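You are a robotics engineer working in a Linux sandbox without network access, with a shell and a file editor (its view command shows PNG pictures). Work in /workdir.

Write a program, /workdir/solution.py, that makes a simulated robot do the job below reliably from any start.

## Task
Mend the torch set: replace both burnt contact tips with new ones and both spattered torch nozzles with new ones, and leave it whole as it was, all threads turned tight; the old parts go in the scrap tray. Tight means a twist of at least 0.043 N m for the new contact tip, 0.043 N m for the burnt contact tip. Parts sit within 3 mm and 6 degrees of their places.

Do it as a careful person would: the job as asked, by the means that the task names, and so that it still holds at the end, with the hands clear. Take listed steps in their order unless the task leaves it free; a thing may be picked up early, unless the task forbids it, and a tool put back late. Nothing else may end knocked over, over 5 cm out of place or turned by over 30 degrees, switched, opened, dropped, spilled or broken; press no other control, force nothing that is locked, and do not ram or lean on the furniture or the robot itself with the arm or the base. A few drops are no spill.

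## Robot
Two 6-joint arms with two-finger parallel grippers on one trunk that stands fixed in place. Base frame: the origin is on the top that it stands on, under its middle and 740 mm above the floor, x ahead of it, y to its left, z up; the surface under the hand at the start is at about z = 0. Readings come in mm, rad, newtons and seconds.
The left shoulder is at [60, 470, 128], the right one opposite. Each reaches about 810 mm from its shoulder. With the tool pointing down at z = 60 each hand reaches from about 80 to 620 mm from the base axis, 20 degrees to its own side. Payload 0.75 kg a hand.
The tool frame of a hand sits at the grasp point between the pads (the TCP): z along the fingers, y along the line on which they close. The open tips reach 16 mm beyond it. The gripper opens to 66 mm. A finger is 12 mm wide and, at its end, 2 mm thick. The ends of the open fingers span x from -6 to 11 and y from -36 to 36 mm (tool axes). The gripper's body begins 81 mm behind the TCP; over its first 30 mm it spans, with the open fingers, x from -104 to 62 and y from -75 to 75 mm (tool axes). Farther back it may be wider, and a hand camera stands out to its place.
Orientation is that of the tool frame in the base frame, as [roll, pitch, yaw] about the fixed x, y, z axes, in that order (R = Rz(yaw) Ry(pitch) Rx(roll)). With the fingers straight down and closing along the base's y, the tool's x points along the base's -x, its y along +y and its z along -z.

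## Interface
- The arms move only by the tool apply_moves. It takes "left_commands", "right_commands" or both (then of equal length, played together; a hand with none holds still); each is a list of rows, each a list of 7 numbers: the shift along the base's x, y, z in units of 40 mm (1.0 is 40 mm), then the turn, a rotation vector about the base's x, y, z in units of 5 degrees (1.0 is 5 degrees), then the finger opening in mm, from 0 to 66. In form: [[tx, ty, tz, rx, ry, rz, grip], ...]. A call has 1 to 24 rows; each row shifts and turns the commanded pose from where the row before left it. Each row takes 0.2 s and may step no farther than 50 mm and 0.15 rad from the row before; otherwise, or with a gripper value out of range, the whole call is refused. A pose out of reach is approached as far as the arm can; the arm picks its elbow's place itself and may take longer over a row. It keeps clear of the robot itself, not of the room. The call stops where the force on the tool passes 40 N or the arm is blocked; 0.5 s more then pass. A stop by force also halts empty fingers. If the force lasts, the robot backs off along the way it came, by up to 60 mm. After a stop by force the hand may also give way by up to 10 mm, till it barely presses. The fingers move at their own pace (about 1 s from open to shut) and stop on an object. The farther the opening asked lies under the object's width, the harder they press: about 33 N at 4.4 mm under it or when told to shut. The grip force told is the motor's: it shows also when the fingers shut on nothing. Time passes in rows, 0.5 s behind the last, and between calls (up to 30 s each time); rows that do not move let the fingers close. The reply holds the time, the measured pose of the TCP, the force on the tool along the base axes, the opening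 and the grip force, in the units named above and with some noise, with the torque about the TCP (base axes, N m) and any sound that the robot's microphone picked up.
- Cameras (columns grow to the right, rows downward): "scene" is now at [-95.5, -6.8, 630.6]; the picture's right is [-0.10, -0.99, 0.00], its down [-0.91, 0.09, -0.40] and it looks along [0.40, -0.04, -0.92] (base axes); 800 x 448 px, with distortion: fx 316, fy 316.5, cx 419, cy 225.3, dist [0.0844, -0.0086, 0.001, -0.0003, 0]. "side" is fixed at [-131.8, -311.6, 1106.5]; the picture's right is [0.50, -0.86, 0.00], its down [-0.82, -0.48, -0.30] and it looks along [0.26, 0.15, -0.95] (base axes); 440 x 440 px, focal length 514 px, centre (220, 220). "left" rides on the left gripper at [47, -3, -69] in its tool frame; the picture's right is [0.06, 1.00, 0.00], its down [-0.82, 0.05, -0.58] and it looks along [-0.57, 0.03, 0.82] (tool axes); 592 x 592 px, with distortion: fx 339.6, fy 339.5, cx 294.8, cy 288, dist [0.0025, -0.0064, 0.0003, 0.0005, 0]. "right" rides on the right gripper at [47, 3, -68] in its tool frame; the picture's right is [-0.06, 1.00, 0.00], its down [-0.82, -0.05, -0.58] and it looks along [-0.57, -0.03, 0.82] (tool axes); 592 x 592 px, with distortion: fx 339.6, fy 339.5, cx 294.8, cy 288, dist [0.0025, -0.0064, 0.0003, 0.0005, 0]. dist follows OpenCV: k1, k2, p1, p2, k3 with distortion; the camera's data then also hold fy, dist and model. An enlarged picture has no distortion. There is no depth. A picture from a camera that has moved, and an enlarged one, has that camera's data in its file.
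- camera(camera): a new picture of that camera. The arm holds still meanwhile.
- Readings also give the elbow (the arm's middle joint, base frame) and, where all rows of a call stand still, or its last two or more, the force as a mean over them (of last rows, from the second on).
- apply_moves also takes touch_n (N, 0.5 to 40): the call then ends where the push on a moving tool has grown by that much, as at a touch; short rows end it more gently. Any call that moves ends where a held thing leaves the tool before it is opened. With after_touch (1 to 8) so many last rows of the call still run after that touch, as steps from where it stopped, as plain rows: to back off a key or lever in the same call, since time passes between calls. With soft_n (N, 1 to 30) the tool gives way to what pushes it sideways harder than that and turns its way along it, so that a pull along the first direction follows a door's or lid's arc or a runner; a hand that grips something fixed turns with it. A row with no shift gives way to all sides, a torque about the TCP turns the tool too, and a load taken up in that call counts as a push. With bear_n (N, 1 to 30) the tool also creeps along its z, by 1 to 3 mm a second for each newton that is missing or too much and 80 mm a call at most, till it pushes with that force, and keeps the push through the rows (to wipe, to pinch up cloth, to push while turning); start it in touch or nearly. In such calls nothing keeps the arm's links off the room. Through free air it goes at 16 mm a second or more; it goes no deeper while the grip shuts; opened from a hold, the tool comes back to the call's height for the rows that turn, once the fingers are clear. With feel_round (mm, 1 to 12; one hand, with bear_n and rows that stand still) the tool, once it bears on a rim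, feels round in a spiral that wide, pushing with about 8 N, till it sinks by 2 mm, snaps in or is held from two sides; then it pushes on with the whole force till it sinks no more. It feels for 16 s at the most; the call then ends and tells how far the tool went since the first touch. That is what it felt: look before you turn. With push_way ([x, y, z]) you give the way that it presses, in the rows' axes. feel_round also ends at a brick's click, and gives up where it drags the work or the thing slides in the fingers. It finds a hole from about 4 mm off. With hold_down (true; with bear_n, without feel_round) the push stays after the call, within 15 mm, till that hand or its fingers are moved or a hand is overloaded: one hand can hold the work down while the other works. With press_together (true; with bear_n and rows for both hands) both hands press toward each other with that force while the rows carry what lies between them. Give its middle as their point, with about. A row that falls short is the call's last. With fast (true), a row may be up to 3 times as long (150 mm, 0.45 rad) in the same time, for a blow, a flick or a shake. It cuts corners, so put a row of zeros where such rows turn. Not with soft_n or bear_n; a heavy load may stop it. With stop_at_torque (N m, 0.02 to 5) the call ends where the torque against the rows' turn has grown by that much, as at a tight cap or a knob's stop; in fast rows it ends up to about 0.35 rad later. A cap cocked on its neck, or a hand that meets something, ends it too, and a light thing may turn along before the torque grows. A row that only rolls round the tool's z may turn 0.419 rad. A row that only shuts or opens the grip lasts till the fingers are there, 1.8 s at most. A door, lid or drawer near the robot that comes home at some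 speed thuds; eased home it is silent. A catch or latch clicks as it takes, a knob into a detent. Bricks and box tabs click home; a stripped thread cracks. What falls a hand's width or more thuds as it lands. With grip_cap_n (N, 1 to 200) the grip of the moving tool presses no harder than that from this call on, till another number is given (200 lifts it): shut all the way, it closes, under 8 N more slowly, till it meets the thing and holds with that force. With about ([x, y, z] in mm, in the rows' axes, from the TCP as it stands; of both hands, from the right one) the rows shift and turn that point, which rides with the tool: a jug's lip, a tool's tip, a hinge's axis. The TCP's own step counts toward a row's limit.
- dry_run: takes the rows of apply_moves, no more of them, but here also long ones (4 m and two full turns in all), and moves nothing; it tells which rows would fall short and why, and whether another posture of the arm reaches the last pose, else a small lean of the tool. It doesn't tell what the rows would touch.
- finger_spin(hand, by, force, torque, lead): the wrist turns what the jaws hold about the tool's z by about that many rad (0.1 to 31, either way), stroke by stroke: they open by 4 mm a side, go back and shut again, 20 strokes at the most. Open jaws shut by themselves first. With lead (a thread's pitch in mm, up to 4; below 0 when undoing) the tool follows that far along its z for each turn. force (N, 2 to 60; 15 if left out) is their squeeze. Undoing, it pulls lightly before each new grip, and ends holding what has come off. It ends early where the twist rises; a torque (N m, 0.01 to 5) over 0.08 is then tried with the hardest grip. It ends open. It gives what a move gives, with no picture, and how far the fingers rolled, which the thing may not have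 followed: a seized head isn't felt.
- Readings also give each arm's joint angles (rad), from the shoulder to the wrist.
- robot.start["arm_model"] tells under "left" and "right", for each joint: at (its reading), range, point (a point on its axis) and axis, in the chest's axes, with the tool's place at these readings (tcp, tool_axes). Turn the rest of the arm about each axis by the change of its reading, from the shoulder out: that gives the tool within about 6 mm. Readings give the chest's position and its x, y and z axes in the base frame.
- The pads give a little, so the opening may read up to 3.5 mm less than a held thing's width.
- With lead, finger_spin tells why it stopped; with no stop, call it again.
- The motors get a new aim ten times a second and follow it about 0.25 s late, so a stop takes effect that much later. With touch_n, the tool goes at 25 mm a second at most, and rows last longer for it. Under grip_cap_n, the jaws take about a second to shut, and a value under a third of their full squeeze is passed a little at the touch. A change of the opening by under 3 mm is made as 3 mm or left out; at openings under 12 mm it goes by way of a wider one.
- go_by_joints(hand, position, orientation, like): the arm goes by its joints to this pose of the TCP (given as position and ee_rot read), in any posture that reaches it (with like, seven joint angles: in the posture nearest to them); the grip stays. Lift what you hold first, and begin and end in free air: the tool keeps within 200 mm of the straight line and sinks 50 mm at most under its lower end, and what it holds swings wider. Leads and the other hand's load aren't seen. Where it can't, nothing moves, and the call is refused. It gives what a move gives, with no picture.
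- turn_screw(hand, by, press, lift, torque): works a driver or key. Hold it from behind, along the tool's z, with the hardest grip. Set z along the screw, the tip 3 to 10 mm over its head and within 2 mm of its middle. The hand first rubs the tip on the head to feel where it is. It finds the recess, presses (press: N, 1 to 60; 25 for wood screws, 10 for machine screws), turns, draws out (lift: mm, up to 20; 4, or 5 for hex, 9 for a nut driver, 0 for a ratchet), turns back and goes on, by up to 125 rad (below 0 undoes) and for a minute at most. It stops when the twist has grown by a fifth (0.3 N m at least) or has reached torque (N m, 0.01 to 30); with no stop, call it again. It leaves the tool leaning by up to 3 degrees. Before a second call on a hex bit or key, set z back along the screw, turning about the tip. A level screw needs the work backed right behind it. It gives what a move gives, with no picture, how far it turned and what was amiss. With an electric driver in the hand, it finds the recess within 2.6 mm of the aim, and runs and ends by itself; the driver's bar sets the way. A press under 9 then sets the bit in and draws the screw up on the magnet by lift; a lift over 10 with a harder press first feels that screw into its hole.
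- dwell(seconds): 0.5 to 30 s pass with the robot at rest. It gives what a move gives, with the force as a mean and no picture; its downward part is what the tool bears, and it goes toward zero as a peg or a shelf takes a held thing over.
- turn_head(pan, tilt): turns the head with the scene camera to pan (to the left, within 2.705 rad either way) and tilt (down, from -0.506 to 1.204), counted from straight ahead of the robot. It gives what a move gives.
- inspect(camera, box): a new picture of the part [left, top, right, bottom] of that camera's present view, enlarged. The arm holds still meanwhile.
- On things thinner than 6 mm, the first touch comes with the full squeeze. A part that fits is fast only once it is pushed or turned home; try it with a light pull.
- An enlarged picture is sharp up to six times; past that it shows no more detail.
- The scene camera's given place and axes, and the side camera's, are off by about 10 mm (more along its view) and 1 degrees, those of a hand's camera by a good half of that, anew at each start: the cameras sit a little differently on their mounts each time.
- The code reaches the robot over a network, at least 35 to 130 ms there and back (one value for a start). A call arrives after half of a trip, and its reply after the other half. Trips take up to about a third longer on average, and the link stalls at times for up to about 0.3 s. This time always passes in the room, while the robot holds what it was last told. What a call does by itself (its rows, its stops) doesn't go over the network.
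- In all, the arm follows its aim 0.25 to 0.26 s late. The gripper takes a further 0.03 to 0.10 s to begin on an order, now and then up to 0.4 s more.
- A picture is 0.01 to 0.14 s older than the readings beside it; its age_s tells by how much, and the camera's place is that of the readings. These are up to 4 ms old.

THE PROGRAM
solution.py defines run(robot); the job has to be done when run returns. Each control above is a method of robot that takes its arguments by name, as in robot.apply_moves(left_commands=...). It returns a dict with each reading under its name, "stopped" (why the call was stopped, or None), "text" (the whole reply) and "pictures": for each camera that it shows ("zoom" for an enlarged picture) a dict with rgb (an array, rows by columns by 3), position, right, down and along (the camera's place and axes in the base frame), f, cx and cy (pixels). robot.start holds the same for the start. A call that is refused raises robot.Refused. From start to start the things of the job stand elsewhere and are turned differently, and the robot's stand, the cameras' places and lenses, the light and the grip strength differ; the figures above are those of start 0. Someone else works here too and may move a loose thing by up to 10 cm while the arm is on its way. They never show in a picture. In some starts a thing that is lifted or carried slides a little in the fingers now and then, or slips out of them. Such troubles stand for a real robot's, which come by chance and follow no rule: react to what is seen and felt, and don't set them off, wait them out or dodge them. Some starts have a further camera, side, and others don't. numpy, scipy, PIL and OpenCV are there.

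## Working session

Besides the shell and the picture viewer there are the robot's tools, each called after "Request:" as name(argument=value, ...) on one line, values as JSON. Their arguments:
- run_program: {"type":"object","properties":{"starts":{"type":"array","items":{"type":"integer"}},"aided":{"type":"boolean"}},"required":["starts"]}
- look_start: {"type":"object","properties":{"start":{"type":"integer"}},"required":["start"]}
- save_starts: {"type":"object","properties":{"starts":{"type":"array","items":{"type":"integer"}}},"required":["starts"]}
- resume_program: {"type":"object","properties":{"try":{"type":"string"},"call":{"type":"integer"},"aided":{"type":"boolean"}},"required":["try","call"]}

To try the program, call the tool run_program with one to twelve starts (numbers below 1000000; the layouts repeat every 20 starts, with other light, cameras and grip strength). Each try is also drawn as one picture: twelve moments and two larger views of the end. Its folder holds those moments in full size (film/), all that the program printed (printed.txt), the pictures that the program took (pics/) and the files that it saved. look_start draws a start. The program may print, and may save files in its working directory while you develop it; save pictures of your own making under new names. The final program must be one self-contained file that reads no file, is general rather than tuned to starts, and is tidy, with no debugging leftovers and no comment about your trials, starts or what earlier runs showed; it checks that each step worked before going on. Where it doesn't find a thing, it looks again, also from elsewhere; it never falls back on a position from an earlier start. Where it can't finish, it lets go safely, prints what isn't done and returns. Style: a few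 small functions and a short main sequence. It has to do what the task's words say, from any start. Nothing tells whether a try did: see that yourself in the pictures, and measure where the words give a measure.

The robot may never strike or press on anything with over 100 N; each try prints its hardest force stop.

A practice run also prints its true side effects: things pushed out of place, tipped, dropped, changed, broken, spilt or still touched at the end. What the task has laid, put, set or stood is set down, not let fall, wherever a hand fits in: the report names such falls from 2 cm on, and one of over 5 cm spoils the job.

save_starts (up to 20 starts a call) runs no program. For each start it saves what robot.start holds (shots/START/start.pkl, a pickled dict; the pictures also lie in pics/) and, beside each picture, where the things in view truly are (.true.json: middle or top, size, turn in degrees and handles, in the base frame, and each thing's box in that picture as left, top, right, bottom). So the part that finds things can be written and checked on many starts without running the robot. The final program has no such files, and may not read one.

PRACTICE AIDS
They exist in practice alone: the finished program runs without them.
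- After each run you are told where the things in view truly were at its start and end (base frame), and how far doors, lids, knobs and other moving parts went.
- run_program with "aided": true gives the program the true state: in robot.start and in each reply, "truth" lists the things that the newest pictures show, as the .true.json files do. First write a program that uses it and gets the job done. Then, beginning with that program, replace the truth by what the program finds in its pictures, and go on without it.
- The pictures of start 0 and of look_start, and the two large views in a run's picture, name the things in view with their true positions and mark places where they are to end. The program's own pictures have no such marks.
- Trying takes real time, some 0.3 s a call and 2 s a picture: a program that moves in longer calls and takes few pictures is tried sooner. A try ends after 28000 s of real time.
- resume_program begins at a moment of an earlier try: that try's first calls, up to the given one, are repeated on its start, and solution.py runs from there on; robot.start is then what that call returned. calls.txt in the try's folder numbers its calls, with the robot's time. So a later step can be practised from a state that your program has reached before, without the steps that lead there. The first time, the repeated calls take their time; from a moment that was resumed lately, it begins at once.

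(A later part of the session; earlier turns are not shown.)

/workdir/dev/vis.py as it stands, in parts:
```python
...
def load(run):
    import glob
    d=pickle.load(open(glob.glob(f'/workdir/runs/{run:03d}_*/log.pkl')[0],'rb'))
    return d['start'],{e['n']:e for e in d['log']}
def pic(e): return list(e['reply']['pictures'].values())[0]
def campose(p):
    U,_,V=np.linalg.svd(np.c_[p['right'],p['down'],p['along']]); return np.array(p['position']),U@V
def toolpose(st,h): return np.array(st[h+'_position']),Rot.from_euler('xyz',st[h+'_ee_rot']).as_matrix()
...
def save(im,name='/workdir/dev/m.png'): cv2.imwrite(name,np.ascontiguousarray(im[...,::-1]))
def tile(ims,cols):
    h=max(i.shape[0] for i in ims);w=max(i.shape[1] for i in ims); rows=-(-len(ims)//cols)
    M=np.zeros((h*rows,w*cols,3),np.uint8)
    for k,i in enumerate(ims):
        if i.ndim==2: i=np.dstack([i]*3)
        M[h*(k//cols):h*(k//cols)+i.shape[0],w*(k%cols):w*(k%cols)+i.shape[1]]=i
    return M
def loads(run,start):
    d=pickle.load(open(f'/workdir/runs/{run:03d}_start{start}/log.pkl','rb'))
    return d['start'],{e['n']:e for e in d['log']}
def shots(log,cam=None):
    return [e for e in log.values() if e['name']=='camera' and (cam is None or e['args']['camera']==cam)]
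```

View /workdir/dev/m.png

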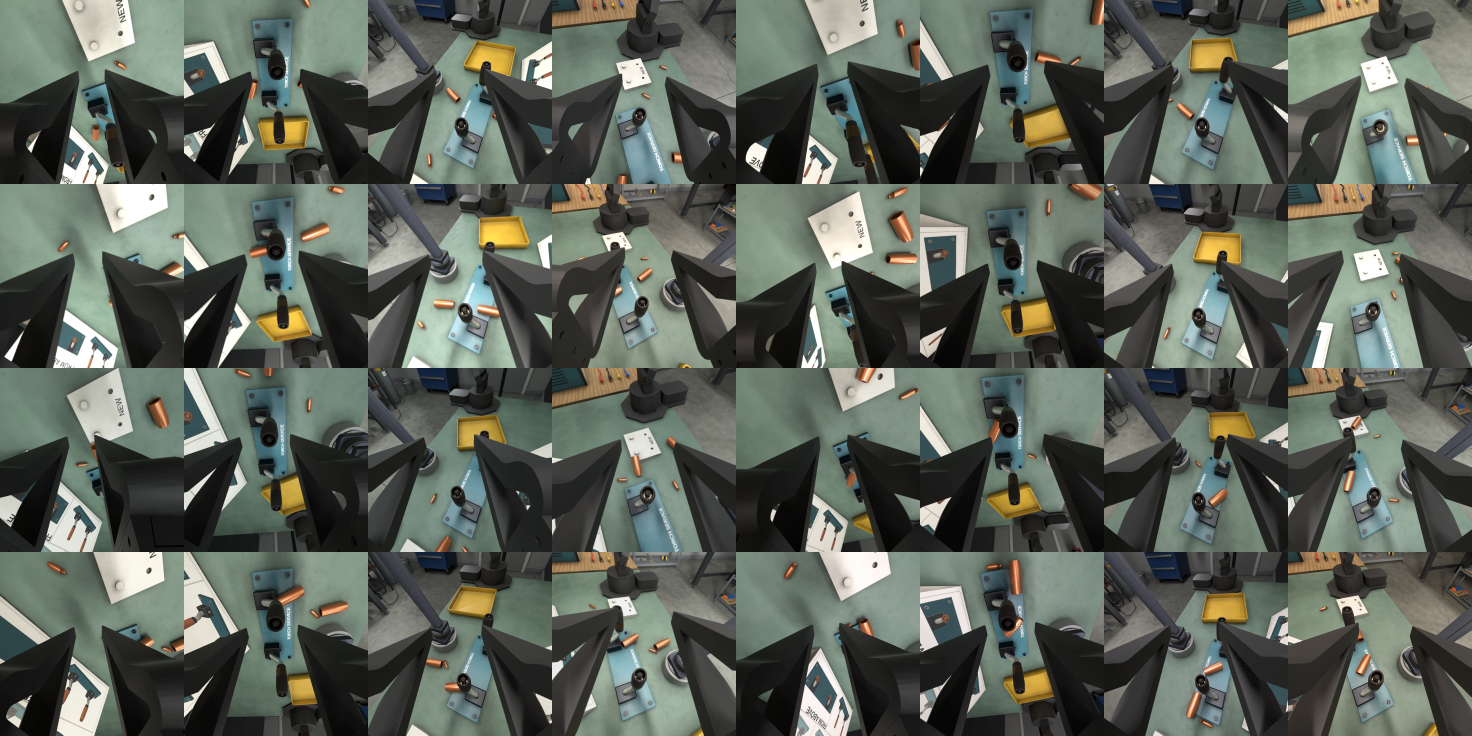

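```bash
cd /workdir; python3 - <<'E'
import sys; sys.path.insert(0,'dev')
from vis import *
import matplotlib
E
python3 - <<'E'
import sys; sys.path.insert(0,'/workdir/dev')
from vis import *
def feats(rgb):
    f=cv2.GaussianBlur(rgb.astype(np.float32),(0,0),1.0); s=f.sum(2)+30
    return (f[...,0]-f[...,1])/s,(f[...,2]-f[...,1])/s,f.mean(2)
ims=[]
for s in (1,2,5,7,12,14,16,19):
    st,L=loads(11,s)
    out=[]
    for ps in ([pic(L[5])],[pic(e) for e in shots(L,'right')[2:]],[pic(e) for e in shots(L,'left')[2:]]):
        H=np.zeros((240,240))
        mats=[]
        for p in ps:
            a,b,l=feats(p['rgb'])
            H+=np.histogram2d(b.ravel(),a.ravel(),240,[[-.4,.2],[-.25,.35]])[0]
            m=(a<-0.03)&(b<-0.02)&(l>50); mats.append([np.median(a[m]),np.median(b[m]),np.median(l[m])])
        mats=np.array(mats); out.append(f'{np.round(mats.mean(0)[:2]*100,1)} sd{np.round(mats.std(0)[:2]*100,1)} l{mats[:,2].min():.0f}-{mats[:,2].max():.0f}')
        im=np.log1p(H); im=(im/im.max()*255).astype(np.uint8); im=cv2.applyColorMap(im,cv2.COLORMAP_TURBO)[...,::-1].copy()
        im[160]=255; im[:,100]=255; ims.append(im)
    print(s,*out,sep=' | ')
save(tile(ims,6))
E
```

```text
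1 | [-3.4 -4.8] sd[0. 0.] l120-120 | [-4.8 -4. ] sd[0.1 0.2] l115-139 | [-4.6 -3.5] sd[0.2 0.2] l118-144
2 | [-5.1 -4.1] sd[0. 0.] l117-117 | [-4.6 -3.8] sd[0.1 0.2] l118-141 | [-4.7 -4.6] sd[0.3 0.3] l109-167
5 | [-3.7 -5. ] sd[0. 0.] l119-119 | [-4.6 -3.7] sd[0.2 0.2] l140-174 | [-3.6 -4.5] sd[0.2 0.2] l113-144
7 | [-4.3 -4.2] sd[0. 0.] l150-150 | [-3.9 -4.1] sd[0.2 0.2] l114-151 | [-4.1 -4.1] sd[0.1 0.1] l118-156
12 | [-4.5 -4.6] sd[0. 0.] l117-117 | [-5.6 -3.5] sd[0.1 0.2] l101-127 | [-5.  -3.5] sd[0.1 0.2] l92-135
14 | [-5.1 -3.9] sd[0. 0.] l120-120 | [-4.5 -3.8] sd[0.1 0.2] l110-131 | [-4.6 -3.8] sd[0.2 0.3] l103-149
16 | [-4.  -4.4] sd[0. 0.] l120-120 | [-4.6 -4.2] sd[0.1 0.1] l104-129 | [-4.2 -4.1] sd[0.3 0.2] l105-172
19 | [-6.  -3.3] sd[0. 0.] l136-136 | [-4.  -2.8] sd[0.1 0.2] l111-142 | [-3.5 -5.1] sd[0.1 0.2] l91-130Traceback (most recent call last):
  File "<stdin>", line 3, in <module>
ModuleNotFoundError: No module named 'matplotlib'
```

View /workdir/dev/m.png

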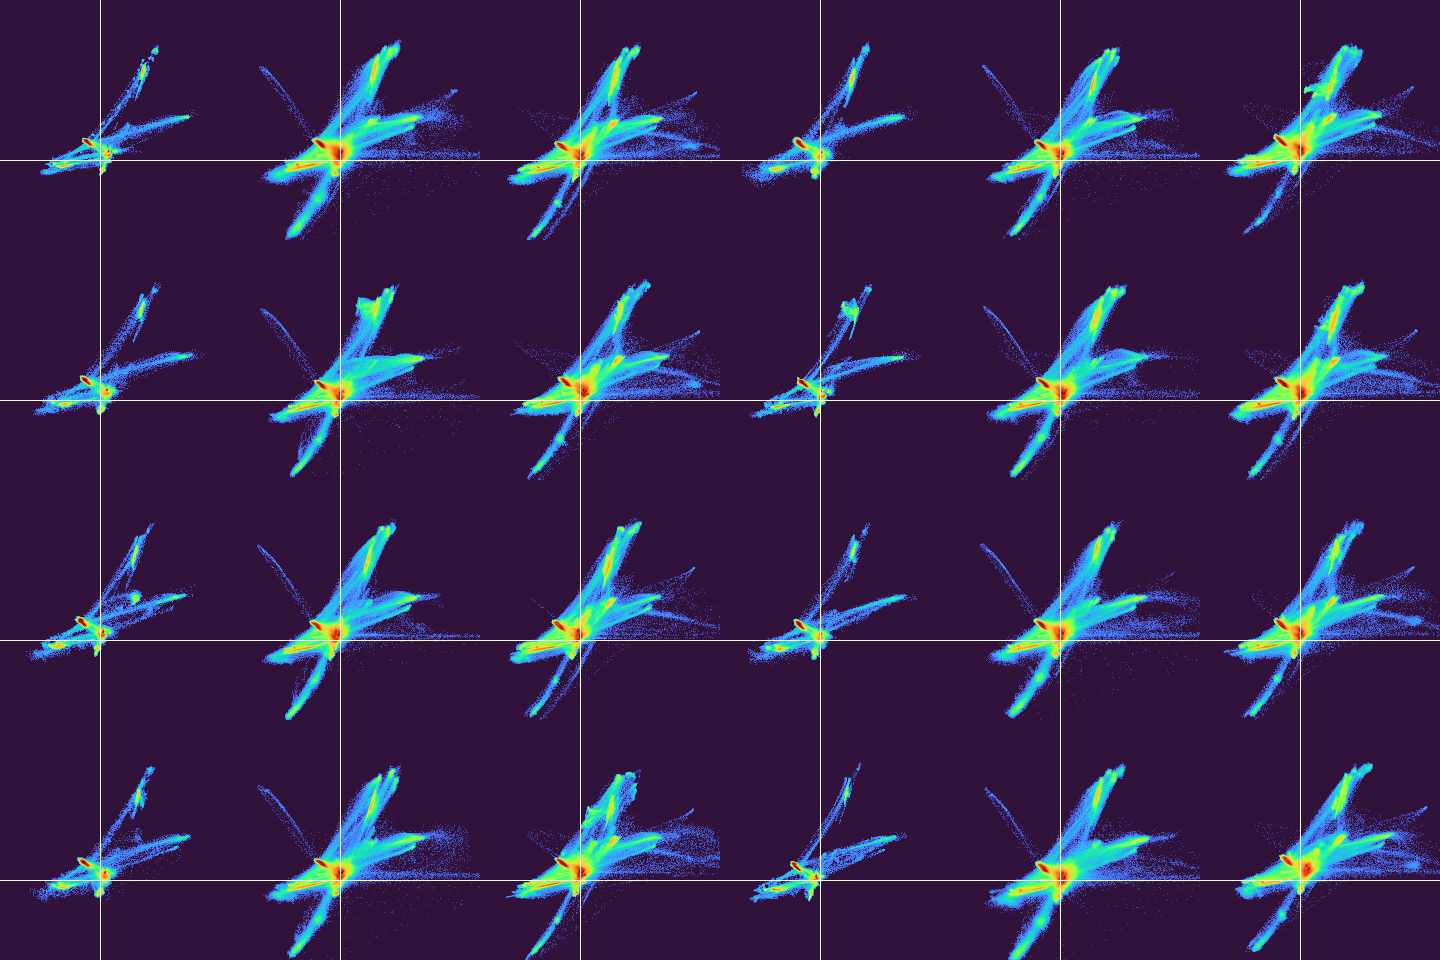

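```bash
cd /workdir; cat > dev/see.py <<'E'
import cv2
import numpy as np
from scipy.ndimage import gaussian_filter1d
from scipy.spatial.transform import Rotation

TEAL, DARK, BRASS, COPPER, YELLOW, WHITE, OTHER = range(1, 8)


def pose(p=(0, 0, 0), R=np.eye(3)):
    T = np.zeros(np.broadcast_shapes(np.shape(p)[:-1], np.shape(R)[:-2]) + (4, 4))
    T[..., :3, :3], T[..., :3, 3], T[..., 3, 3] = R, p, 1
    return T


def twist(v):
    v = np.asarray(v, float)
    return pose(v[..., :3], Rotation.from_rotvec(v[..., 3:].reshape(-1, 3)).as_matrix().reshape(v.shape[:-1] + (3, 3)))


def untwist(T):
    return np.r_[T[:3, 3], Rotation.from_matrix(T[:3, :3]).as_rotvec()]


def moved(T, points):
    return points @ np.swapaxes(T[..., :3, :3], -1, -2) + T[..., None, :3, 3]


inv = np.linalg.inv


def lathe(*profile, at=(0, 0)):
    a = np.linspace(0, 2 * np.pi, 48, endpoint=False)
    return np.vstack([np.c_[at[0] + r * np.cos(a), at[1] + r * np.sin(a), 0 * a + z] for r, z in profile])


def cuboid(lo, hi, step=12):
    axes = [np.linspace(a, b, int((b - a) / step) + 2) for a, b in zip(lo, hi)]
    grid = np.stack(np.meshgrid(*axes), -1).reshape(-1, 3)
    return grid[(np.isclose(grid, lo) | np.isclose(grid, hi)).any(1)]


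class View:
    def __init__(self, picture, fix=np.eye(4), cover=()):
        f = picture['f']
        self.f, self.c = np.array([f, picture.get('fy', f)]), np.array([picture['cx'], picture['cy']])
        self.rgb = picture['rgb']
        if 'dist' in picture:
            K = np.array([[f, 0, self.c[0]], [0, self.f[1], self.c[1]], [0, 0, 1]])
            self.rgb = cv2.undistort(self.rgb, K, np.array(picture['dist'], float))
        axes = Rotation.from_matrix(np.c_[picture['right'], picture['down'], picture['along']]).as_matrix()
        self.T = fix @ pose(picture['position'], axes)
        self.cover = list(cover)
        self.size = np.array(self.rgb.shape[1::-1])
        r, g, b = np.moveaxis(cv2.GaussianBlur(self.rgb.astype(np.float32), (0, 0), 0.8), 2, 0)
        light = r + g + b + 30
        red, blue = (r - g) / light, (b - g) / light
        copper, warm = red + 0.45 * blue, red - blue
        scores = {TEAL: np.minimum(-warm - 0.035, light / 2000 - 0.04) / 0.03,
                  DARK: np.log(215 / light) / 0.4,
                  BRASS: np.minimum(warm - 0.05, 0.03 - copper) / 0.04,
                  COPPER: (copper - 0.012) / 0.025,
                  YELLOW: (-blue - 0.13) / 0.03,
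                  WHITE: np.minimum(red + 0.025, light / 5000 - 0.09) / 0.015}
        self.tints = {k: 0.5 + 0.5 * np.tanh(v) for k, v in scores.items()}

    def project(self, points):
        q = (points - self.T[:3, 3]) @ self.T[:3, :3]
        return q[..., :2] / np.maximum(q[..., 2:], 1) * self.f + self.c

    def depth(self, points):
        return (points - self.T[:3, 3]) @ self.T[:3, 2]

    def on_level(self, uv, z):
        way = np.c_[(uv - self.c) / self.f, np.ones(len(uv))] @ self.T[:3, :3].T
        return self.T[:3, 3] + way * (z - self.T[2, 3]) / way[:, 2:]


def sample(image, uv):
    uv = np.clip(uv, -1e4, 1e4).astype(np.float32)
    return cv2.remap(image, uv[..., 0], uv[..., 1], cv2.INTER_LINEAR, borderMode=cv2.BORDER_REPLICATE)


def outline(view, body, T, spacing=4):
    label = np.zeros(view.rgb.shape[:2], np.uint8)
    pieces = [(moved(T, cloud), tint) for cloud, tint in body] + [(cloud, OTHER) for cloud in view.cover]
    found = []
    for cloud, tint in pieces:
        cloud = cloud[view.depth(cloud) > 10]
        if len(cloud) < 3:
            continue
        uv = view.project(cloud)
        hull = cv2.convexHull(uv.astype(np.float32), returnPoints=False)[:, 0]
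        cv2.fillConvexPoly(label, np.int32(uv[hull] * 16), tint, shift=4)
        if tint != OTHER:
            edge = uv[np.roll(hull, -1)] - uv[hull]
            length = np.linalg.norm(edge, axis=1)
            end = np.cumsum(length)
            s = np.arange(spacing / 2, end[-1], spacing)
            k = np.searchsorted(end, s)
            back = ((end[k] - s) / length[k])[:, None]
            points = cloud[hull[k]] * back + cloud[np.roll(hull, -1)[k]] * (1 - back)
            found.append(np.c_[points, edge[k, ::-1] * [1, -1] / length[k, None], 0 * k + tint])
    found = np.vstack(found + [np.zeros((0, 6))])
    uv = view.project(found[:, :3])
    inside = ((uv > 5) & (uv < view.size - 6)).all(1)
    found, uv = found[inside], uv[inside]
    inner, outer = (label[tuple(np.int32(uv + d * found[:, 3:5] + 0.5).T[::-1])] for d in (-2.5, 2.5))
    found = found[(inner == found[:, 5]) & (outer != inner) & (outer != OTHER)]
    return moved(inv(T), found[:, :3]), found[:, 3:5], found[:, 5].astype(int)


def tint_at(images, uv, tints):
    values = np.zeros(uv.shape[:2], np.float32)
    for tint in np.unique(tints):
        values[tints == tint] = sample(images[tint], uv[tints == tint])
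    return values


def search(view, body, T, sigma):
    rng, mean, spread = np.random.default_rng(0), np.zeros(6), np.diag(sigma) ** 2 * 1.5
    for turn in range(7):
        points, normals, tints = outline(view, body, T @ twist(mean), 7)
        if len(points) < 8:
            break
        trials = rng.multivariate_normal(mean, spread, 500)
        uv = np.swapaxes(view.project(moved(T @ twist(trials), points)), 0, 1)
        blur = np.clip(0.35 * np.median(uv.std(1)), 1.5, 12)
        soft = {k: cv2.GaussianBlur(view.tints[k], (0, 0), blur) for k in np.unique(tints)}
        step = normals[:, None] * blur
        score = (tint_at(soft, uv - step, tints) - tint_at(soft, uv + step, tints)).mean(0)
        best = trials[np.argsort(0.002 * ((trials / sigma) ** 2).sum(1) - score)[:20]]
        mean, spread = best.mean(0), 0.85 * np.cov(best.T) + 0.15 * spread
    return mean


def edges(view, uv, normals, tints, reach):
    t = np.arange(-reach - 4, reach + 4.1, 0.5)
    line = uv[:, None] + t[:, None] * normals[:, None]
    drop = -gaussian_filter1d(tint_at(view.tints, line, tints), 3, axis=1, order=1) * 9
    score = (drop * np.exp(-0.5 * (t / reach) ** 2))[:, 8:-8]
    k, rows = score.argmax(1) + 8, np.arange(len(uv))
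    colour = gaussian_filter1d(sample(view.rgb.astype(np.float32), line), 2, axis=1, order=1)
    change = np.sum(colour ** 2, 2) ** 1.5 * np.exp(-0.5 * ((t - t[k, None]) / 2) ** 2) + 1e-9
    return change @ t / change.sum(1), np.clip(drop[rows, k] * 2 - 0.3, 0, 1)


def fit(views, body, T, sigma, wide=True):
    sigma = np.asarray(sigma, float) * [1, 1, 1, np.pi / 180, np.pi / 180, np.pi / 180]
    v = search(views[0], body, T, sigma) if wide else np.zeros(6)
    share = 0
    for reach in (14, 10, 7, 5, 3, 3):
        J, miss, weight = [], [], []
        for view in views:
            points, normals, tints = outline(view, body, T @ twist(v))
            if len(points):
                uv = view.project(moved(T @ twist(v + np.vstack([np.zeros(6), np.diag(sigma) / 100])), points))
                offset, strength = edges(view, uv[0], normals, tints, reach)
                J.append(((uv[1:] - uv[0]) * normals).sum(2).T * 100), miss.append(offset), weight.append(strength)
        if not J:
            return T, 0
        J, miss, weight = (np.concatenate(x) for x in (J, miss, weight))
        step = np.zeros(6)
        for scale in np.array([1, 0.6, 0.4, 0.3, 0.3]) * reach:
            w = weight / (1 + ((miss - J @ step) / scale) ** 2) ** 2 / scale ** 2
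            step = np.linalg.solve(J.T * w @ J + np.eye(6), J.T * w @ miss - v / sigma)
        v = v + step * sigma
        share = np.mean((weight > 0.3) & (abs(miss - J @ step) < 1.5))
    return T @ twist(v), share
E
cat > dev/draw.py <<'E'
from see import *
def draw(view,body,T,scale=1,crop=None,col=(255,0,255),im=None):
    if im is None: im=cv2.resize(view.rgb,None,fx=scale,fy=scale,interpolation=cv2.INTER_CUBIC)
    P,n,t=outline(view,body,T)
    if len(P):
        uv=view.project(moved(T,P)); off,s=edges(view,uv,n,t,3)
        for u,o,w in zip(uv,off,s):
            c=(0,255,0) if w>.3 and abs(o)<1.5 else col
            cv2.circle(im,tuple(np.int32(((u+.5)*scale-.5)*8)),8 if scale>=1 else 5,c,-1,cv2.LINE_AA,3)
    return im
E
cat > dev/t5.py <<'E'
from vis import *
from draw import *
ims=[]
st,L=load(10); st2,L2=loads(11,5); st3,L3=loads(11,12)
for p in (pic(L[25]),pic(L[31]),pic(shots(L2,'right')[9]),pic(shots(L3,'right')[3])):
    v=View(p); ims.append(v.rgb)
    ims.append((np.dstack([v.tints[COPPER],v.tints[BRASS],v.tints[TEAL]])*255).astype(np.uint8))
    ims.append((np.dstack([v.tints[YELLOW],v.tints[WHITE],v.tints[DARK]])*255).astype(np.uint8))
save(tile([cv2.resize(i,(250,250),interpolation=cv2.INTER_AREA) for i in ims],6))
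E
cd dev; python3 - <<'E'
from vis import *
st,L=load(10); print([(n,e['name']) for n,e in L.items() if e['name'] in('camera','inspect')])
E
python3 t5.py
```

```text
[(8, 'inspect'), (11, 'camera'), (12, 'inspect'), (15, 'camera'), (16, 'inspect'), (20, 'camera'), (21, 'inspect'), (25, 'camera'), (26, 'inspect'), (30, 'camera'), (31, 'inspect'), (35, 'camera'), (36, 'inspect'), (40, 'camera'), (41, 'inspect'), (45, 'camera'), (46, 'inspect'), (50, 'camera'), (51, 'inspect'), (53, 'camera')]
```

View /workdir/dev/m.png

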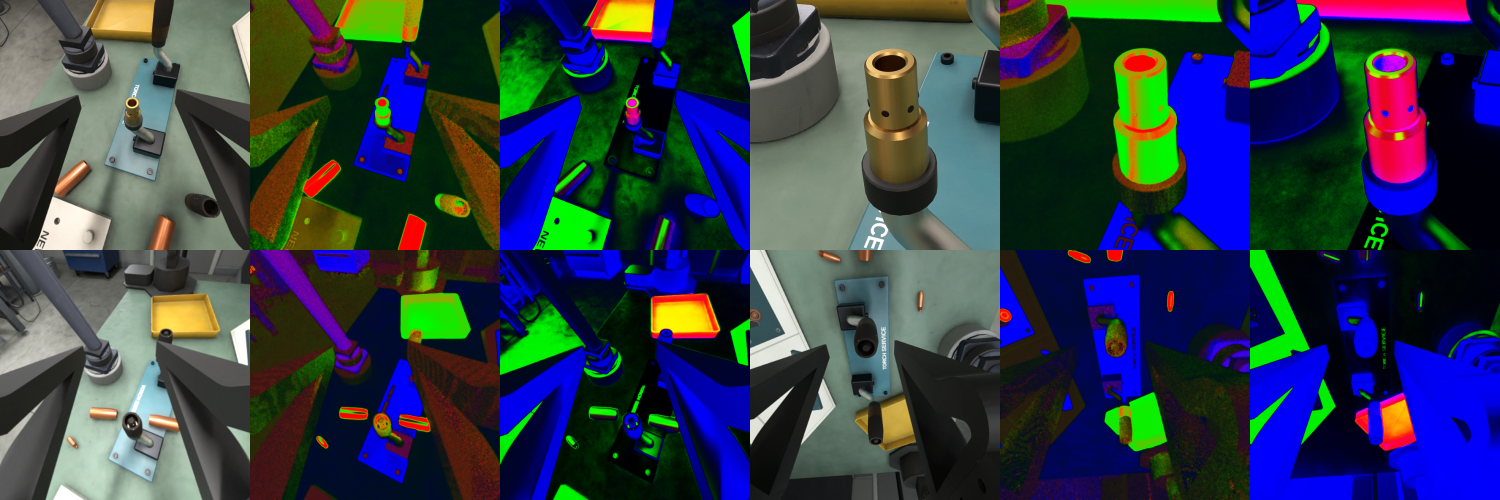

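```bash
cd /workdir/dev; python3 - <<'E'
s=open('see.py').read()
a=s.index("        copper, warm = red"); b=s.index("        self.tints = ")
s=s[:a]+'''        mat = (red < -0.025) & (blue < -0.02) & (light > 200)
        if mat.mean() > 0.1:
            red, blue = red - np.median(red[mat]) - 0.045, blue - np.median(blue[mat]) - 0.04
        scores = {TEAL: np.minimum(blue - red - 0.032, light / 2000 - 0.04) / 0.025,
                  DARK: np.log(215 / light) / 0.4,
                  BRASS: (red - blue - 0.065) / 0.035,
                  COPPER: np.minimum(red - 0.025, red + blue + 0.04) / 0.02,
                  YELLOW: np.minimum(-blue - 0.1, -red - blue - 0.045) / 0.02,
                  WHITE: np.minimum(red + 0.025, light / 5000 - 0.08) / 0.012}
'''+s[b:]
open('see.py','w').write(s)
E
cat > ba.py <<'E'
from vis import *
from draw import *
G=dict(x0=-40,x1=48,py=130,pz=10,bx0=2,bx1=42,by=20,bz=48,rr=11,r0=93,r1=105,sr=9,s1=123,ar=7,a1=141,nr=12.5,nc=149,nt=10,ring2=11)
def fixture(g,dress=(1,1)):
    B=[(cuboid([g['x0'],-g['py'],0],[g['x1'],g['py'],g['pz']],1000) if 0 else box([g['x0'],-g['py'],0],[g['x1'],g['py'],g['pz']],(8,22,2)),TEAL)]
    for y in(-75,75): B.append((box([g['bx0'],y-g['by'],g['pz']],[g['bx1'],y+g['by'],g['bz']],(2,2,2)),DARK))
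    for y,d in zip((-75,75),dress):
        B.append((lathe((g['rr'],g['r0']),(g['rr'],g['r1']),at=(0,y)),DARK))
        if d==1: B.append((lathe((g['nr'],105),(g['nr'],g['nc']),(g['nt'],165),at=(0,y)),DARK))
        else:
            B.append((lathe((g['sr'],g['r1']),(g['sr'],g['s1']-1),(g['sr']-1,g['s1']),at=(0,y)),BRASS))
            B.append((lathe((g['ar'],g['s1']),(g['ar'],g['a1']-.5),(g['ar']-.5,g['a1']),at=(0,y)),BRASS))
    return B
def box(lo,hi,n): return np.stack(np.meshgrid(*[np.linspace(a,b,k) for a,b,k in zip(lo,hi,n)]),-1).reshape(-1,3)
def fingers(w,m=0):
    return [np.array([[x,s*(w/2+y),z] for z,xs,ys in((16+m,(-2-m,9+m),(-m,2)),(-45,(-19-m,24+m),(1-m,18))) for x in xs for y in ys]) for s in(-1,1)]
def handview(e,h,m=3):
    p,R=toolpose(e['state'],h); T=pose(p,R)
    return View(pic(e),cover=[moved(T,f) for f in fingers(e['state'][h+'_width'],m)]),T
NECK={0:(147,-60),1:(197,-60),2:(197,-60),5:(147,-60),7:(197,-10),12:(197,-10),14:(147,-60),16:(147,-60),19:(147,-60)}
def fitat(v,B,F,T,sig=(8,8,8,3,3,3),wide=True):
    "fit about the tool frame"
    body=[(moved(inv(T)@F,c),t) for c,t in B]
    T2,share=fit([v],body,T,sig,wide)
    return T2@inv(T)@F,share
if __name__=='__main__':
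    import time
    ims=[]; B=fixture(G)
    for s in (1,5):
        st,L=loads(11,s); F=pose([*NECK[s],0])
        for h in('right','left'):
            for e in [shots(L,h)[k] for k in (2,3,5,8,9)]:
                v,T=handview(e,h); t0=time.time(); F2,sh=fitat(v,B,F,T)
                d=untwist(inv(pose(T[:3,3]))@F@inv(F2)@pose(T[:3,3])); print(s,h,e['n'],d[:3],np.degrees(d[3:]),round(sh,2),round(time.time()-t0,2))
                ims.append(draw(v,B,F2,.5))
    save(tile(ims,5))
E
python3 ba.py
```

```text
1 right 13 [ 0.34 -5.55  3.99] [-0.71  0.57  1.13] 0.87 0.09
1 right 15 [ 2.61 -7.21  4.9 ] [-0.38  0.88  1.21] 0.79 0.11
1 right 19 [ 3.93 -1.08  4.62] [-1.2   1.05  1.36] 0.68 0.1
1 right 26 [ 3.39 -5.69  6.5 ] [ 0.08 -0.56  0.85] 0.75 0.08
1 right 28 [ 2.62 -2.85  4.9 ] [-0.35 -0.47  0.56] 0.81 0.09
1 left 44 [-5.08 13.81  9.78] [ 2.62  2.4  -0.37] 0.88 0.08
1 left 46 [ 3.45 20.83 11.19] [ 2.87  2.2  -0.4 ] 0.78 0.1
1 left 50 [11.35 -0.44  9.9 ] [ 2.7   1.24 -0.84] 0.66 0.08
1 left 57 [ 4.76 10.32 14.48] [ 0.18  1.23 -1.88] 0.8 0.08
1 left 59 [ 5.49  7.87 17.49] [-0.13  1.34 -1.67] 0.79 0.08
5 right 13 [ 3.42  1.75 -0.88] [-0.78 -0.92 -2.35] 0.81 0.09
5 right 15 [ 0.67  1.29 -1.72] [-1.03 -0.67 -2.15] 0.74 0.11
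5 right 19 [ 4.63 -3.98 -0.96] [-1.07 -0.7  -2.16] 0.68 0.09
5 right 26 [-1.53  2.11 -4.21] [-1.51  1.2  -0.15] 0.76 0.08
5 right 28 [-1.53  3.9  -5.17] [-2.52  1.48 -0.05] 0.75 0.08
5 left 44 [ 8.01  6.71 11.86] [2.43 0.89 0.23] 0.8 0.08
5 left 46 [ 5.18 10.24 11.58] [1.78 1.4  0.36] 0.74 0.11
5 left 50 [14.37 13.96 10.88] [2.92 2.66 0.02] 0.71 0.09
5 left 57 [14.03  9.95  7.79] [ 0.72  2.03 -2.42] 0.85 0.09
5 left 59 [16.51  9.95  8.18] [-0.6   1.38 -2.22] 0.77 0.08
```

View /workdir/dev/m.png

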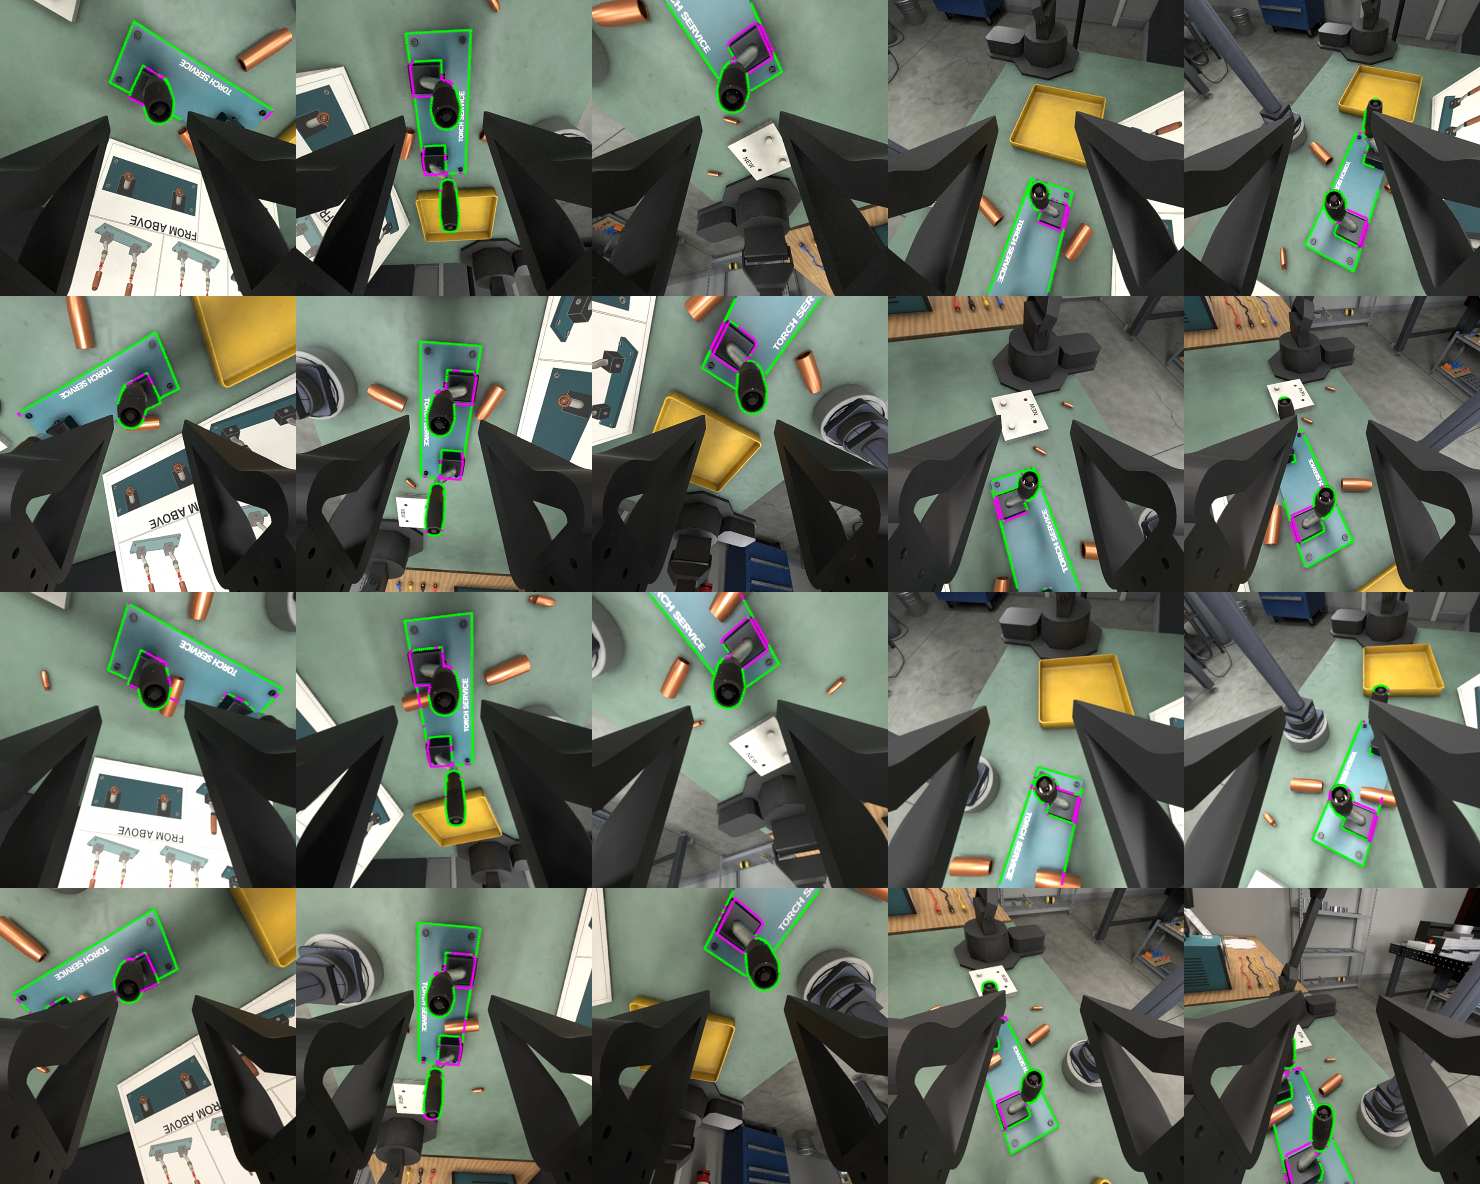

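```bash
cd /workdir/dev; cat > ba2.py <<'E'
from ba import *
def hulls(view,body,T):
    out=[]
    for c,t in body:
        c=moved(T,c); c=c[view.depth(c)>10]
        if len(c)<3: out.append(None); continue
        uv=view.project(c); k=cv2.convexHull(uv.astype(np.float32),returnPoints=False)[:,0]; a=uv[k]; e=np.roll(a,-1,0)-a
        l=np.linalg.norm(e,axis=1); ok=l>1e-3; n=e[ok][:,::-1]*[1,-1]/l[ok,None]; out.append((n,(n*a[ok]).sum(1)))
    return out
def observe(view,body,T,reach):
    P,n,t=outline(view,body,T)
    uv=view.project(moved(T,P)); off,w=edges(view,uv,n,t,reach)
    D=np.array([abs((uv@h[0].T-h[1]).max(1))+1e3*(t!=b[1]) if h else 0*t+1e3 for h,b in zip(hulls(view,body,T),body)])
    return uv+off[:,None]*n,D.argmin(0),w
def resid(view,body,T,obs):
    uv,k,w=obs; r=np.zeros(len(k))
    for i,h in enumerate(hulls(view,body,T)):
        if h and (k==i).any(): r[k==i]=(uv[k==i]@h[0].T-h[1]).max(1)
    return r
def adjust(items,make,G,free,reaches=(8,6,4,3,3),sig=np.array([10,10,10,.1,.1,.1])):
    "items: [view, T, arg]"
    G=dict(G)
    for reach in reaches:
        H=np.eye(len(free))/9.; g=np.zeros(len(free)); keep=[]; allr=[]
        for it in items:
            v,T,arg=it[:3]; B=make(G,arg); obs=observe(v,B,T,reach); r=resid(v,B,T,obs)
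            Jp=np.array([(resid(v,B,T@twist(d),obs)-r)*1000 for d in np.diag(sig)/1000]).T
            Js=np.array([(resid(v,make({**G,k:G[k]+.02},arg),T,obs)-r)/.02 for k in free]).T
            w=obs[2]/(1+(r/(reach*.4))**2)**2
            A=Jp.T*w@Jp+np.eye(6); C=Jp.T*w@Js; a=Jp.T*w@r
            H+=Js.T*w@Js-C.T@np.linalg.solve(A,C); g+=Js.T*w@r-C.T@np.linalg.solve(A,a); keep.append((A,C,a)); allr.append(r[obs[2]>.5])
        ds=-np.linalg.solve(H,g)
        for it,(A,C,a) in zip(items,keep): it[1]=it[1]@twist(-np.linalg.solve(A,a+C@ds)*sig)
        for k,d in zip(free,ds): G[k]+=d
    print('med',np.median(abs(np.concatenate(allr))).round(3),{k:(round(float(G[k]),2),round(float(s),2)) for k,s in zip(free,np.sqrt(np.diag(np.linalg.inv(H))))})
    return G
if __name__=='__main__':
    items=[]; B=fixture(G)
    for s in (1,2,5,7,16,19):
        st,L=loads(11,s); F=pose([*NECK[s],0])
        for h in('right','left'):
            for e in shots(L,h)[2:][::2]+shots(L,h)[3:4]:
                v,T=handview(e,h,6); F2,sh=fitat(v,B,F,T)
                if sh>.5: items.append([v,F2,(1,1)])
    print(len(items))
    G1=adjust(items,fixture,G,['x0','x1','py','pz','bx0','bx1','by','bz','rr','r0','nc','nt','nr'],(10,8,6,4,3,3,3))
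    st,L=load(10); F=pose([*NECK[0],0]); items=[]; B=fixture(G1,(0,1))
    for n in (20,25,30,35,40):
        v,T=handview(L[n],'right',6); F2,sh=fitat(v,B,F,T); items.append([v,F2,(0,1)])
        z=View(pic(L[n+1]),cover=v.cover); items.append([z,F2,(0,1)])
    G2=adjust(items,fixture,G1,['rr','r0','sr','s1','ar','a1'],(10,8,6,4,3,3,3))
    save(tile([draw(v,fixture(G2,a),T,.6) for v,T,a in items[:8]],4))
E
time python3 ba2.py
```

```text
81
med 0.219 {'x0': (-38.85, 0.07), 'x1': (48.7, 0.07), 'py': (128.68, 0.04), 'pz': (11.74, 0.12), 'bx0': (2.49, 0.06), 'bx1': (47.29, 0.06), 'by': (19.43, 0.02), 'bz': (39.87, 0.13), 'rr': (11.74, 0.03), 'r0': (95.14, 0.14), 'nc': (149.99, 0.22), 'nt': (10.17, 0.03), 'nr': (12.37, 0.02)}
med 0.269 {'rr': (11.31, 0.01), 'r0': (94.13, 0.04), 'sr': (8.84, 0.01), 's1': (122.81, 0.06), 'ar': (6.69, 0.01), 'a1': (140.9, 0.04)}
real	0m20.987s
user	0m20.298s
sys	0m0.939s
```

View /workdir/dev/m.png

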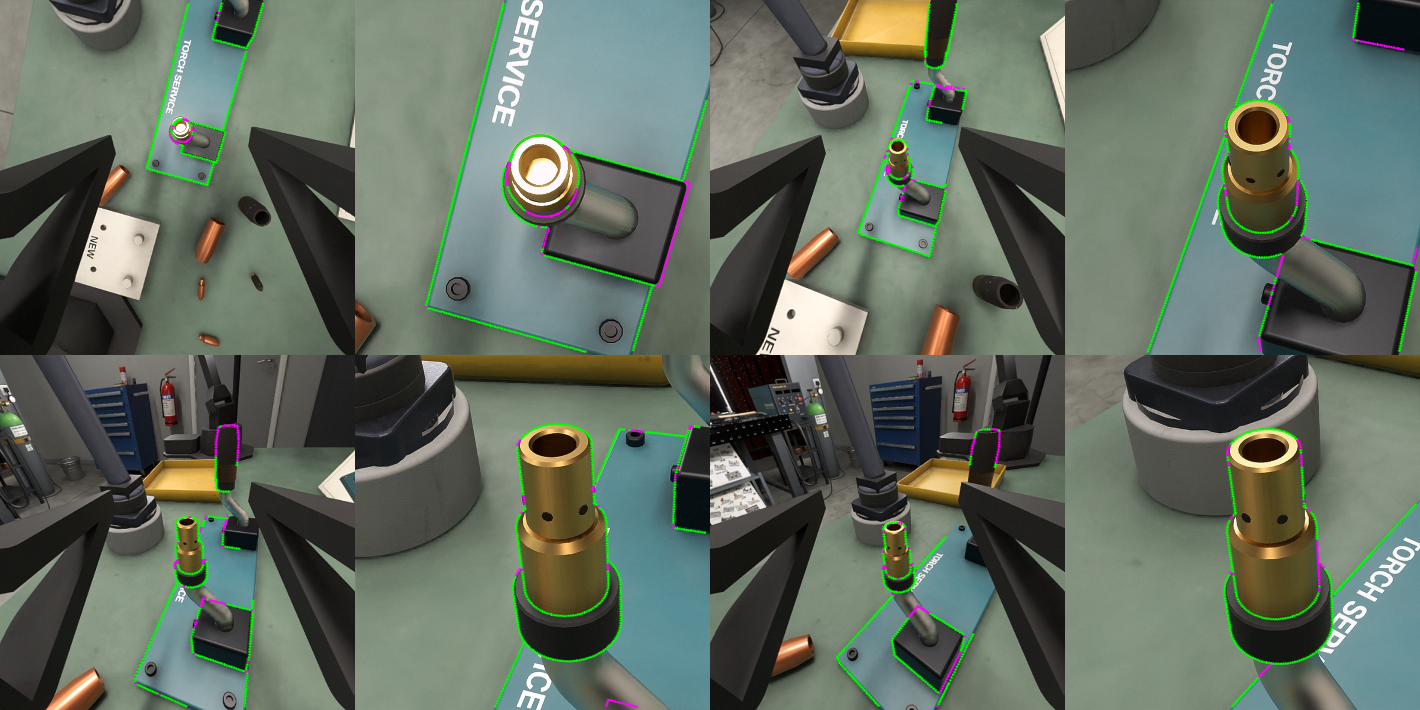

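```bash
cd /workdir/dev; cat > ba3.py <<'E'
from ba2 import *
FG=dict(th=8.5,tl=-1.5,ti=0,to=2,bh=21,bl=-15,bi=1,bo=15,z=16,bl2=-15,bi2=1)
def fing(g,w):
    return [(np.array([[g['th'],s*(w/2+g['ti']),g['z']],[g['th'],s*(w/2+g['to']),g['z']],[g['tl'],s*(w/2+g['ti']),g['z']],[g['tl'],s*(w/2+g['to']),g['z']],
      [g['bh'],s*(w/2+g['bi']),-30],[g['bh'],s*(w/2+g['bo']),-30],[g['bl'],s*(w/2+g['bi']),-30],[g['bl'],s*(w/2+g['bo']),-30]]),DARK) for s in(-1,1)]
if __name__=='__main__':
    items=[]
    for s in (1,2,5,7,12,14,16,19):
        st,L=loads(11,s)
        for h in('right','left'):
            for k in (0,1,2,4,5):
                e=shots(L,h)[k]; v=View(pic(e)); T=pose(*toolpose(e['state'],h)); w=e['state'][h+'_width']
                v.cover=[moved(T,np.array([[x,y,-26.] for x in(-40,40) for y in(-70,70)]+[[x,y,-45.] for x in(-40,30) for y in(-70,70)]))]; v.cover=[]
                T2,sh=fit([v],fing(FG,w),T,(6,6,6,.6,.6,.6)); items.append([v,T2,w,T,s,h])
    G1=adjust(items,fing,FG,['tl','ti','to','bh','bl','bi','bo'],(14,10,8,6,4,3,3),np.array([6,6,6,.002,.002,.002]))
    for i in range(0,len(items),5):
        print(items[i][4:],[round(it[2]) for it in items[i:i+5]],*[untwist(inv(it[3])@it[1])[:3].round(1) for it in items[i:i+5]])
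    print(np.mean([untwist(inv(it[3])@it[1])[:3] for it in items],0))
    save(tile([draw(it[0],fing(G1,it[2]),it[1],.6)[80:] for it in items[:3]+items[15:18]+items[40:42]],4))
E
time python3 ba3.py
```

```text
med 0.099 {'tl': (-1.23, 0.03), 'ti': (-0.61, 0.02), 'to': (1.03, 0.05), 'bh': (18.54, 0.03), 'bl': (-17.54, 0.07), 'bi': (4.07, 0.03), 'bo': (20.12, 0.09)}
[1, 'right'] [66, 24, 45, 45, 45] [-1.7 -0.1  3.1] [-0.2  0.1 -0.7] [-2.1  0.6  2. ] [-1.3  0.1  2. ] [-1.3  0.3  2. ]
[1, 'left'] [66, 24, 45, 45, 45] [-11.3   0.5   9.1] [-8.7  0.2  4.7] [-10.8  -0.8   8.9] [-10.    2.    8.2] [-8.6  1.5  8.2]
[2, 'right'] [66, 24, 45, 45, 45] [ 7.9  5.2 -4.7] [ 8.9  4.7 -7.1] [ 7.9  5.4 -5.3] [ 8.   4.9 -5.5] [ 8.   4.8 -5.8]
[2, 'left'] [66, 24, 44, 44, 44] [-8.7  3.1  5.2] [-5.8  3.5 -0.2] [-8.4  4.1  4.2] [-9.   3.   3.9] [-10.4   4.    3.9]
[5, 'right'] [66, 24, 45, 45, 45] [ 3.2 -2.2 -3.8] [ 4.4 -2.5 -7. ] [ 3.3 -1.6 -3.9] [ 3.8 -2.4 -5.1] [ 3.8 -2.3 -5. ]
[5, 'left'] [66, 24, 45, 45, 45] [1.8 3.3 7.2] [3.  3.1 4.3] [3.1 3.4 6.3] [0.3 4.5 6.1] [1.5 6.2 6.1]
[7, 'right'] [66, 24, 45, 45, 45] [-7.3  0.8 -1.2] [-5.6  0.9 -4.2] [-6.8  1.7 -1.9] [-6.8  0.9 -1.9] [-6.9  0.8 -1.6]
[7, 'left'] [66, 24, 45, 45, 45] [  7.1  -6.9 -11.1] [  8.3  -6.9 -14. ] [  6.9  -6.1 -11.5] [  6.2  -7.8 -11.6] [  5.   -6.9 -11.7]
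[12, 'right'] [66, 24, 45, 45, 45] [ 1.2 -8.8  3.1] [ 2.5 -8.6  0.6] [ 1.7 -8.6  1.9] [ 1.5 -8.7  1.6] [ 1.4 -9.3  1.7]
[12, 'left'] [66, 24, 45, 45, 45] [ 2.3  2.9 -7.9] [  4.4   2.6 -11.5] [ 1.8  3.7 -8.3] [ 0.9  1.8 -8.6] [-0.3  3.5 -8.6]
[14, 'right'] [66, 24, 46, 46, 46] [ 2.1  5.6 -0.9] [ 3.   5.6 -3.1] [ 1.8  6.1 -1.1] [ 2.2  5.6 -1.3] [ 2.   5.3 -1.1]
[14, 'left'] [66, 24, 46, 46, 46] [ 0.9 -2.9 -0.9] [ 2.2 -2.9 -3.1] [ 1.3 -2.  -0.8] [-0.9 -3.5 -1.1] [-1.7 -1.5 -1. ]
[16, 'right'] [66, 24, 45, 45, 45] [-2.8 -2.3 -2.2] [-1.4 -2.4 -5.9] [-3.2 -2.5 -2.4] [-3.  -3.  -2.9] [-2.4 -3.  -3.2]
[16, 'left'] [66, 24, 45, 45, 45] [11.4  1.  -2.6] [12.   1.4 -5.2] [10.5  0.3 -3. ] [13.1  0.9 -3.7] [11.5 -0.1  0.5]
[19, 'right'] [66, 24, 44, 44, 44] [-1.8 -0.5  0.7] [-0.9 -0.6 -2.4] [-1.4 -0.5 -0.7] [-1.8 -0.8 -0.5] [-1.7 -0.9 -0.8]
[19, 'left'] [66, 24, 44, 44, 44] [ 1.8  5.  -7.4] [ 3.4  4.9 -9.8] [ 1.5  5.2 -7.8] [ 2.1  3.5 -8. ] [ 0.5  3.7 -8. ]
[ 0.61  0.28 -1.94]
real	0m11.268s
user	0m10.842s
sys	0m0.856s
```

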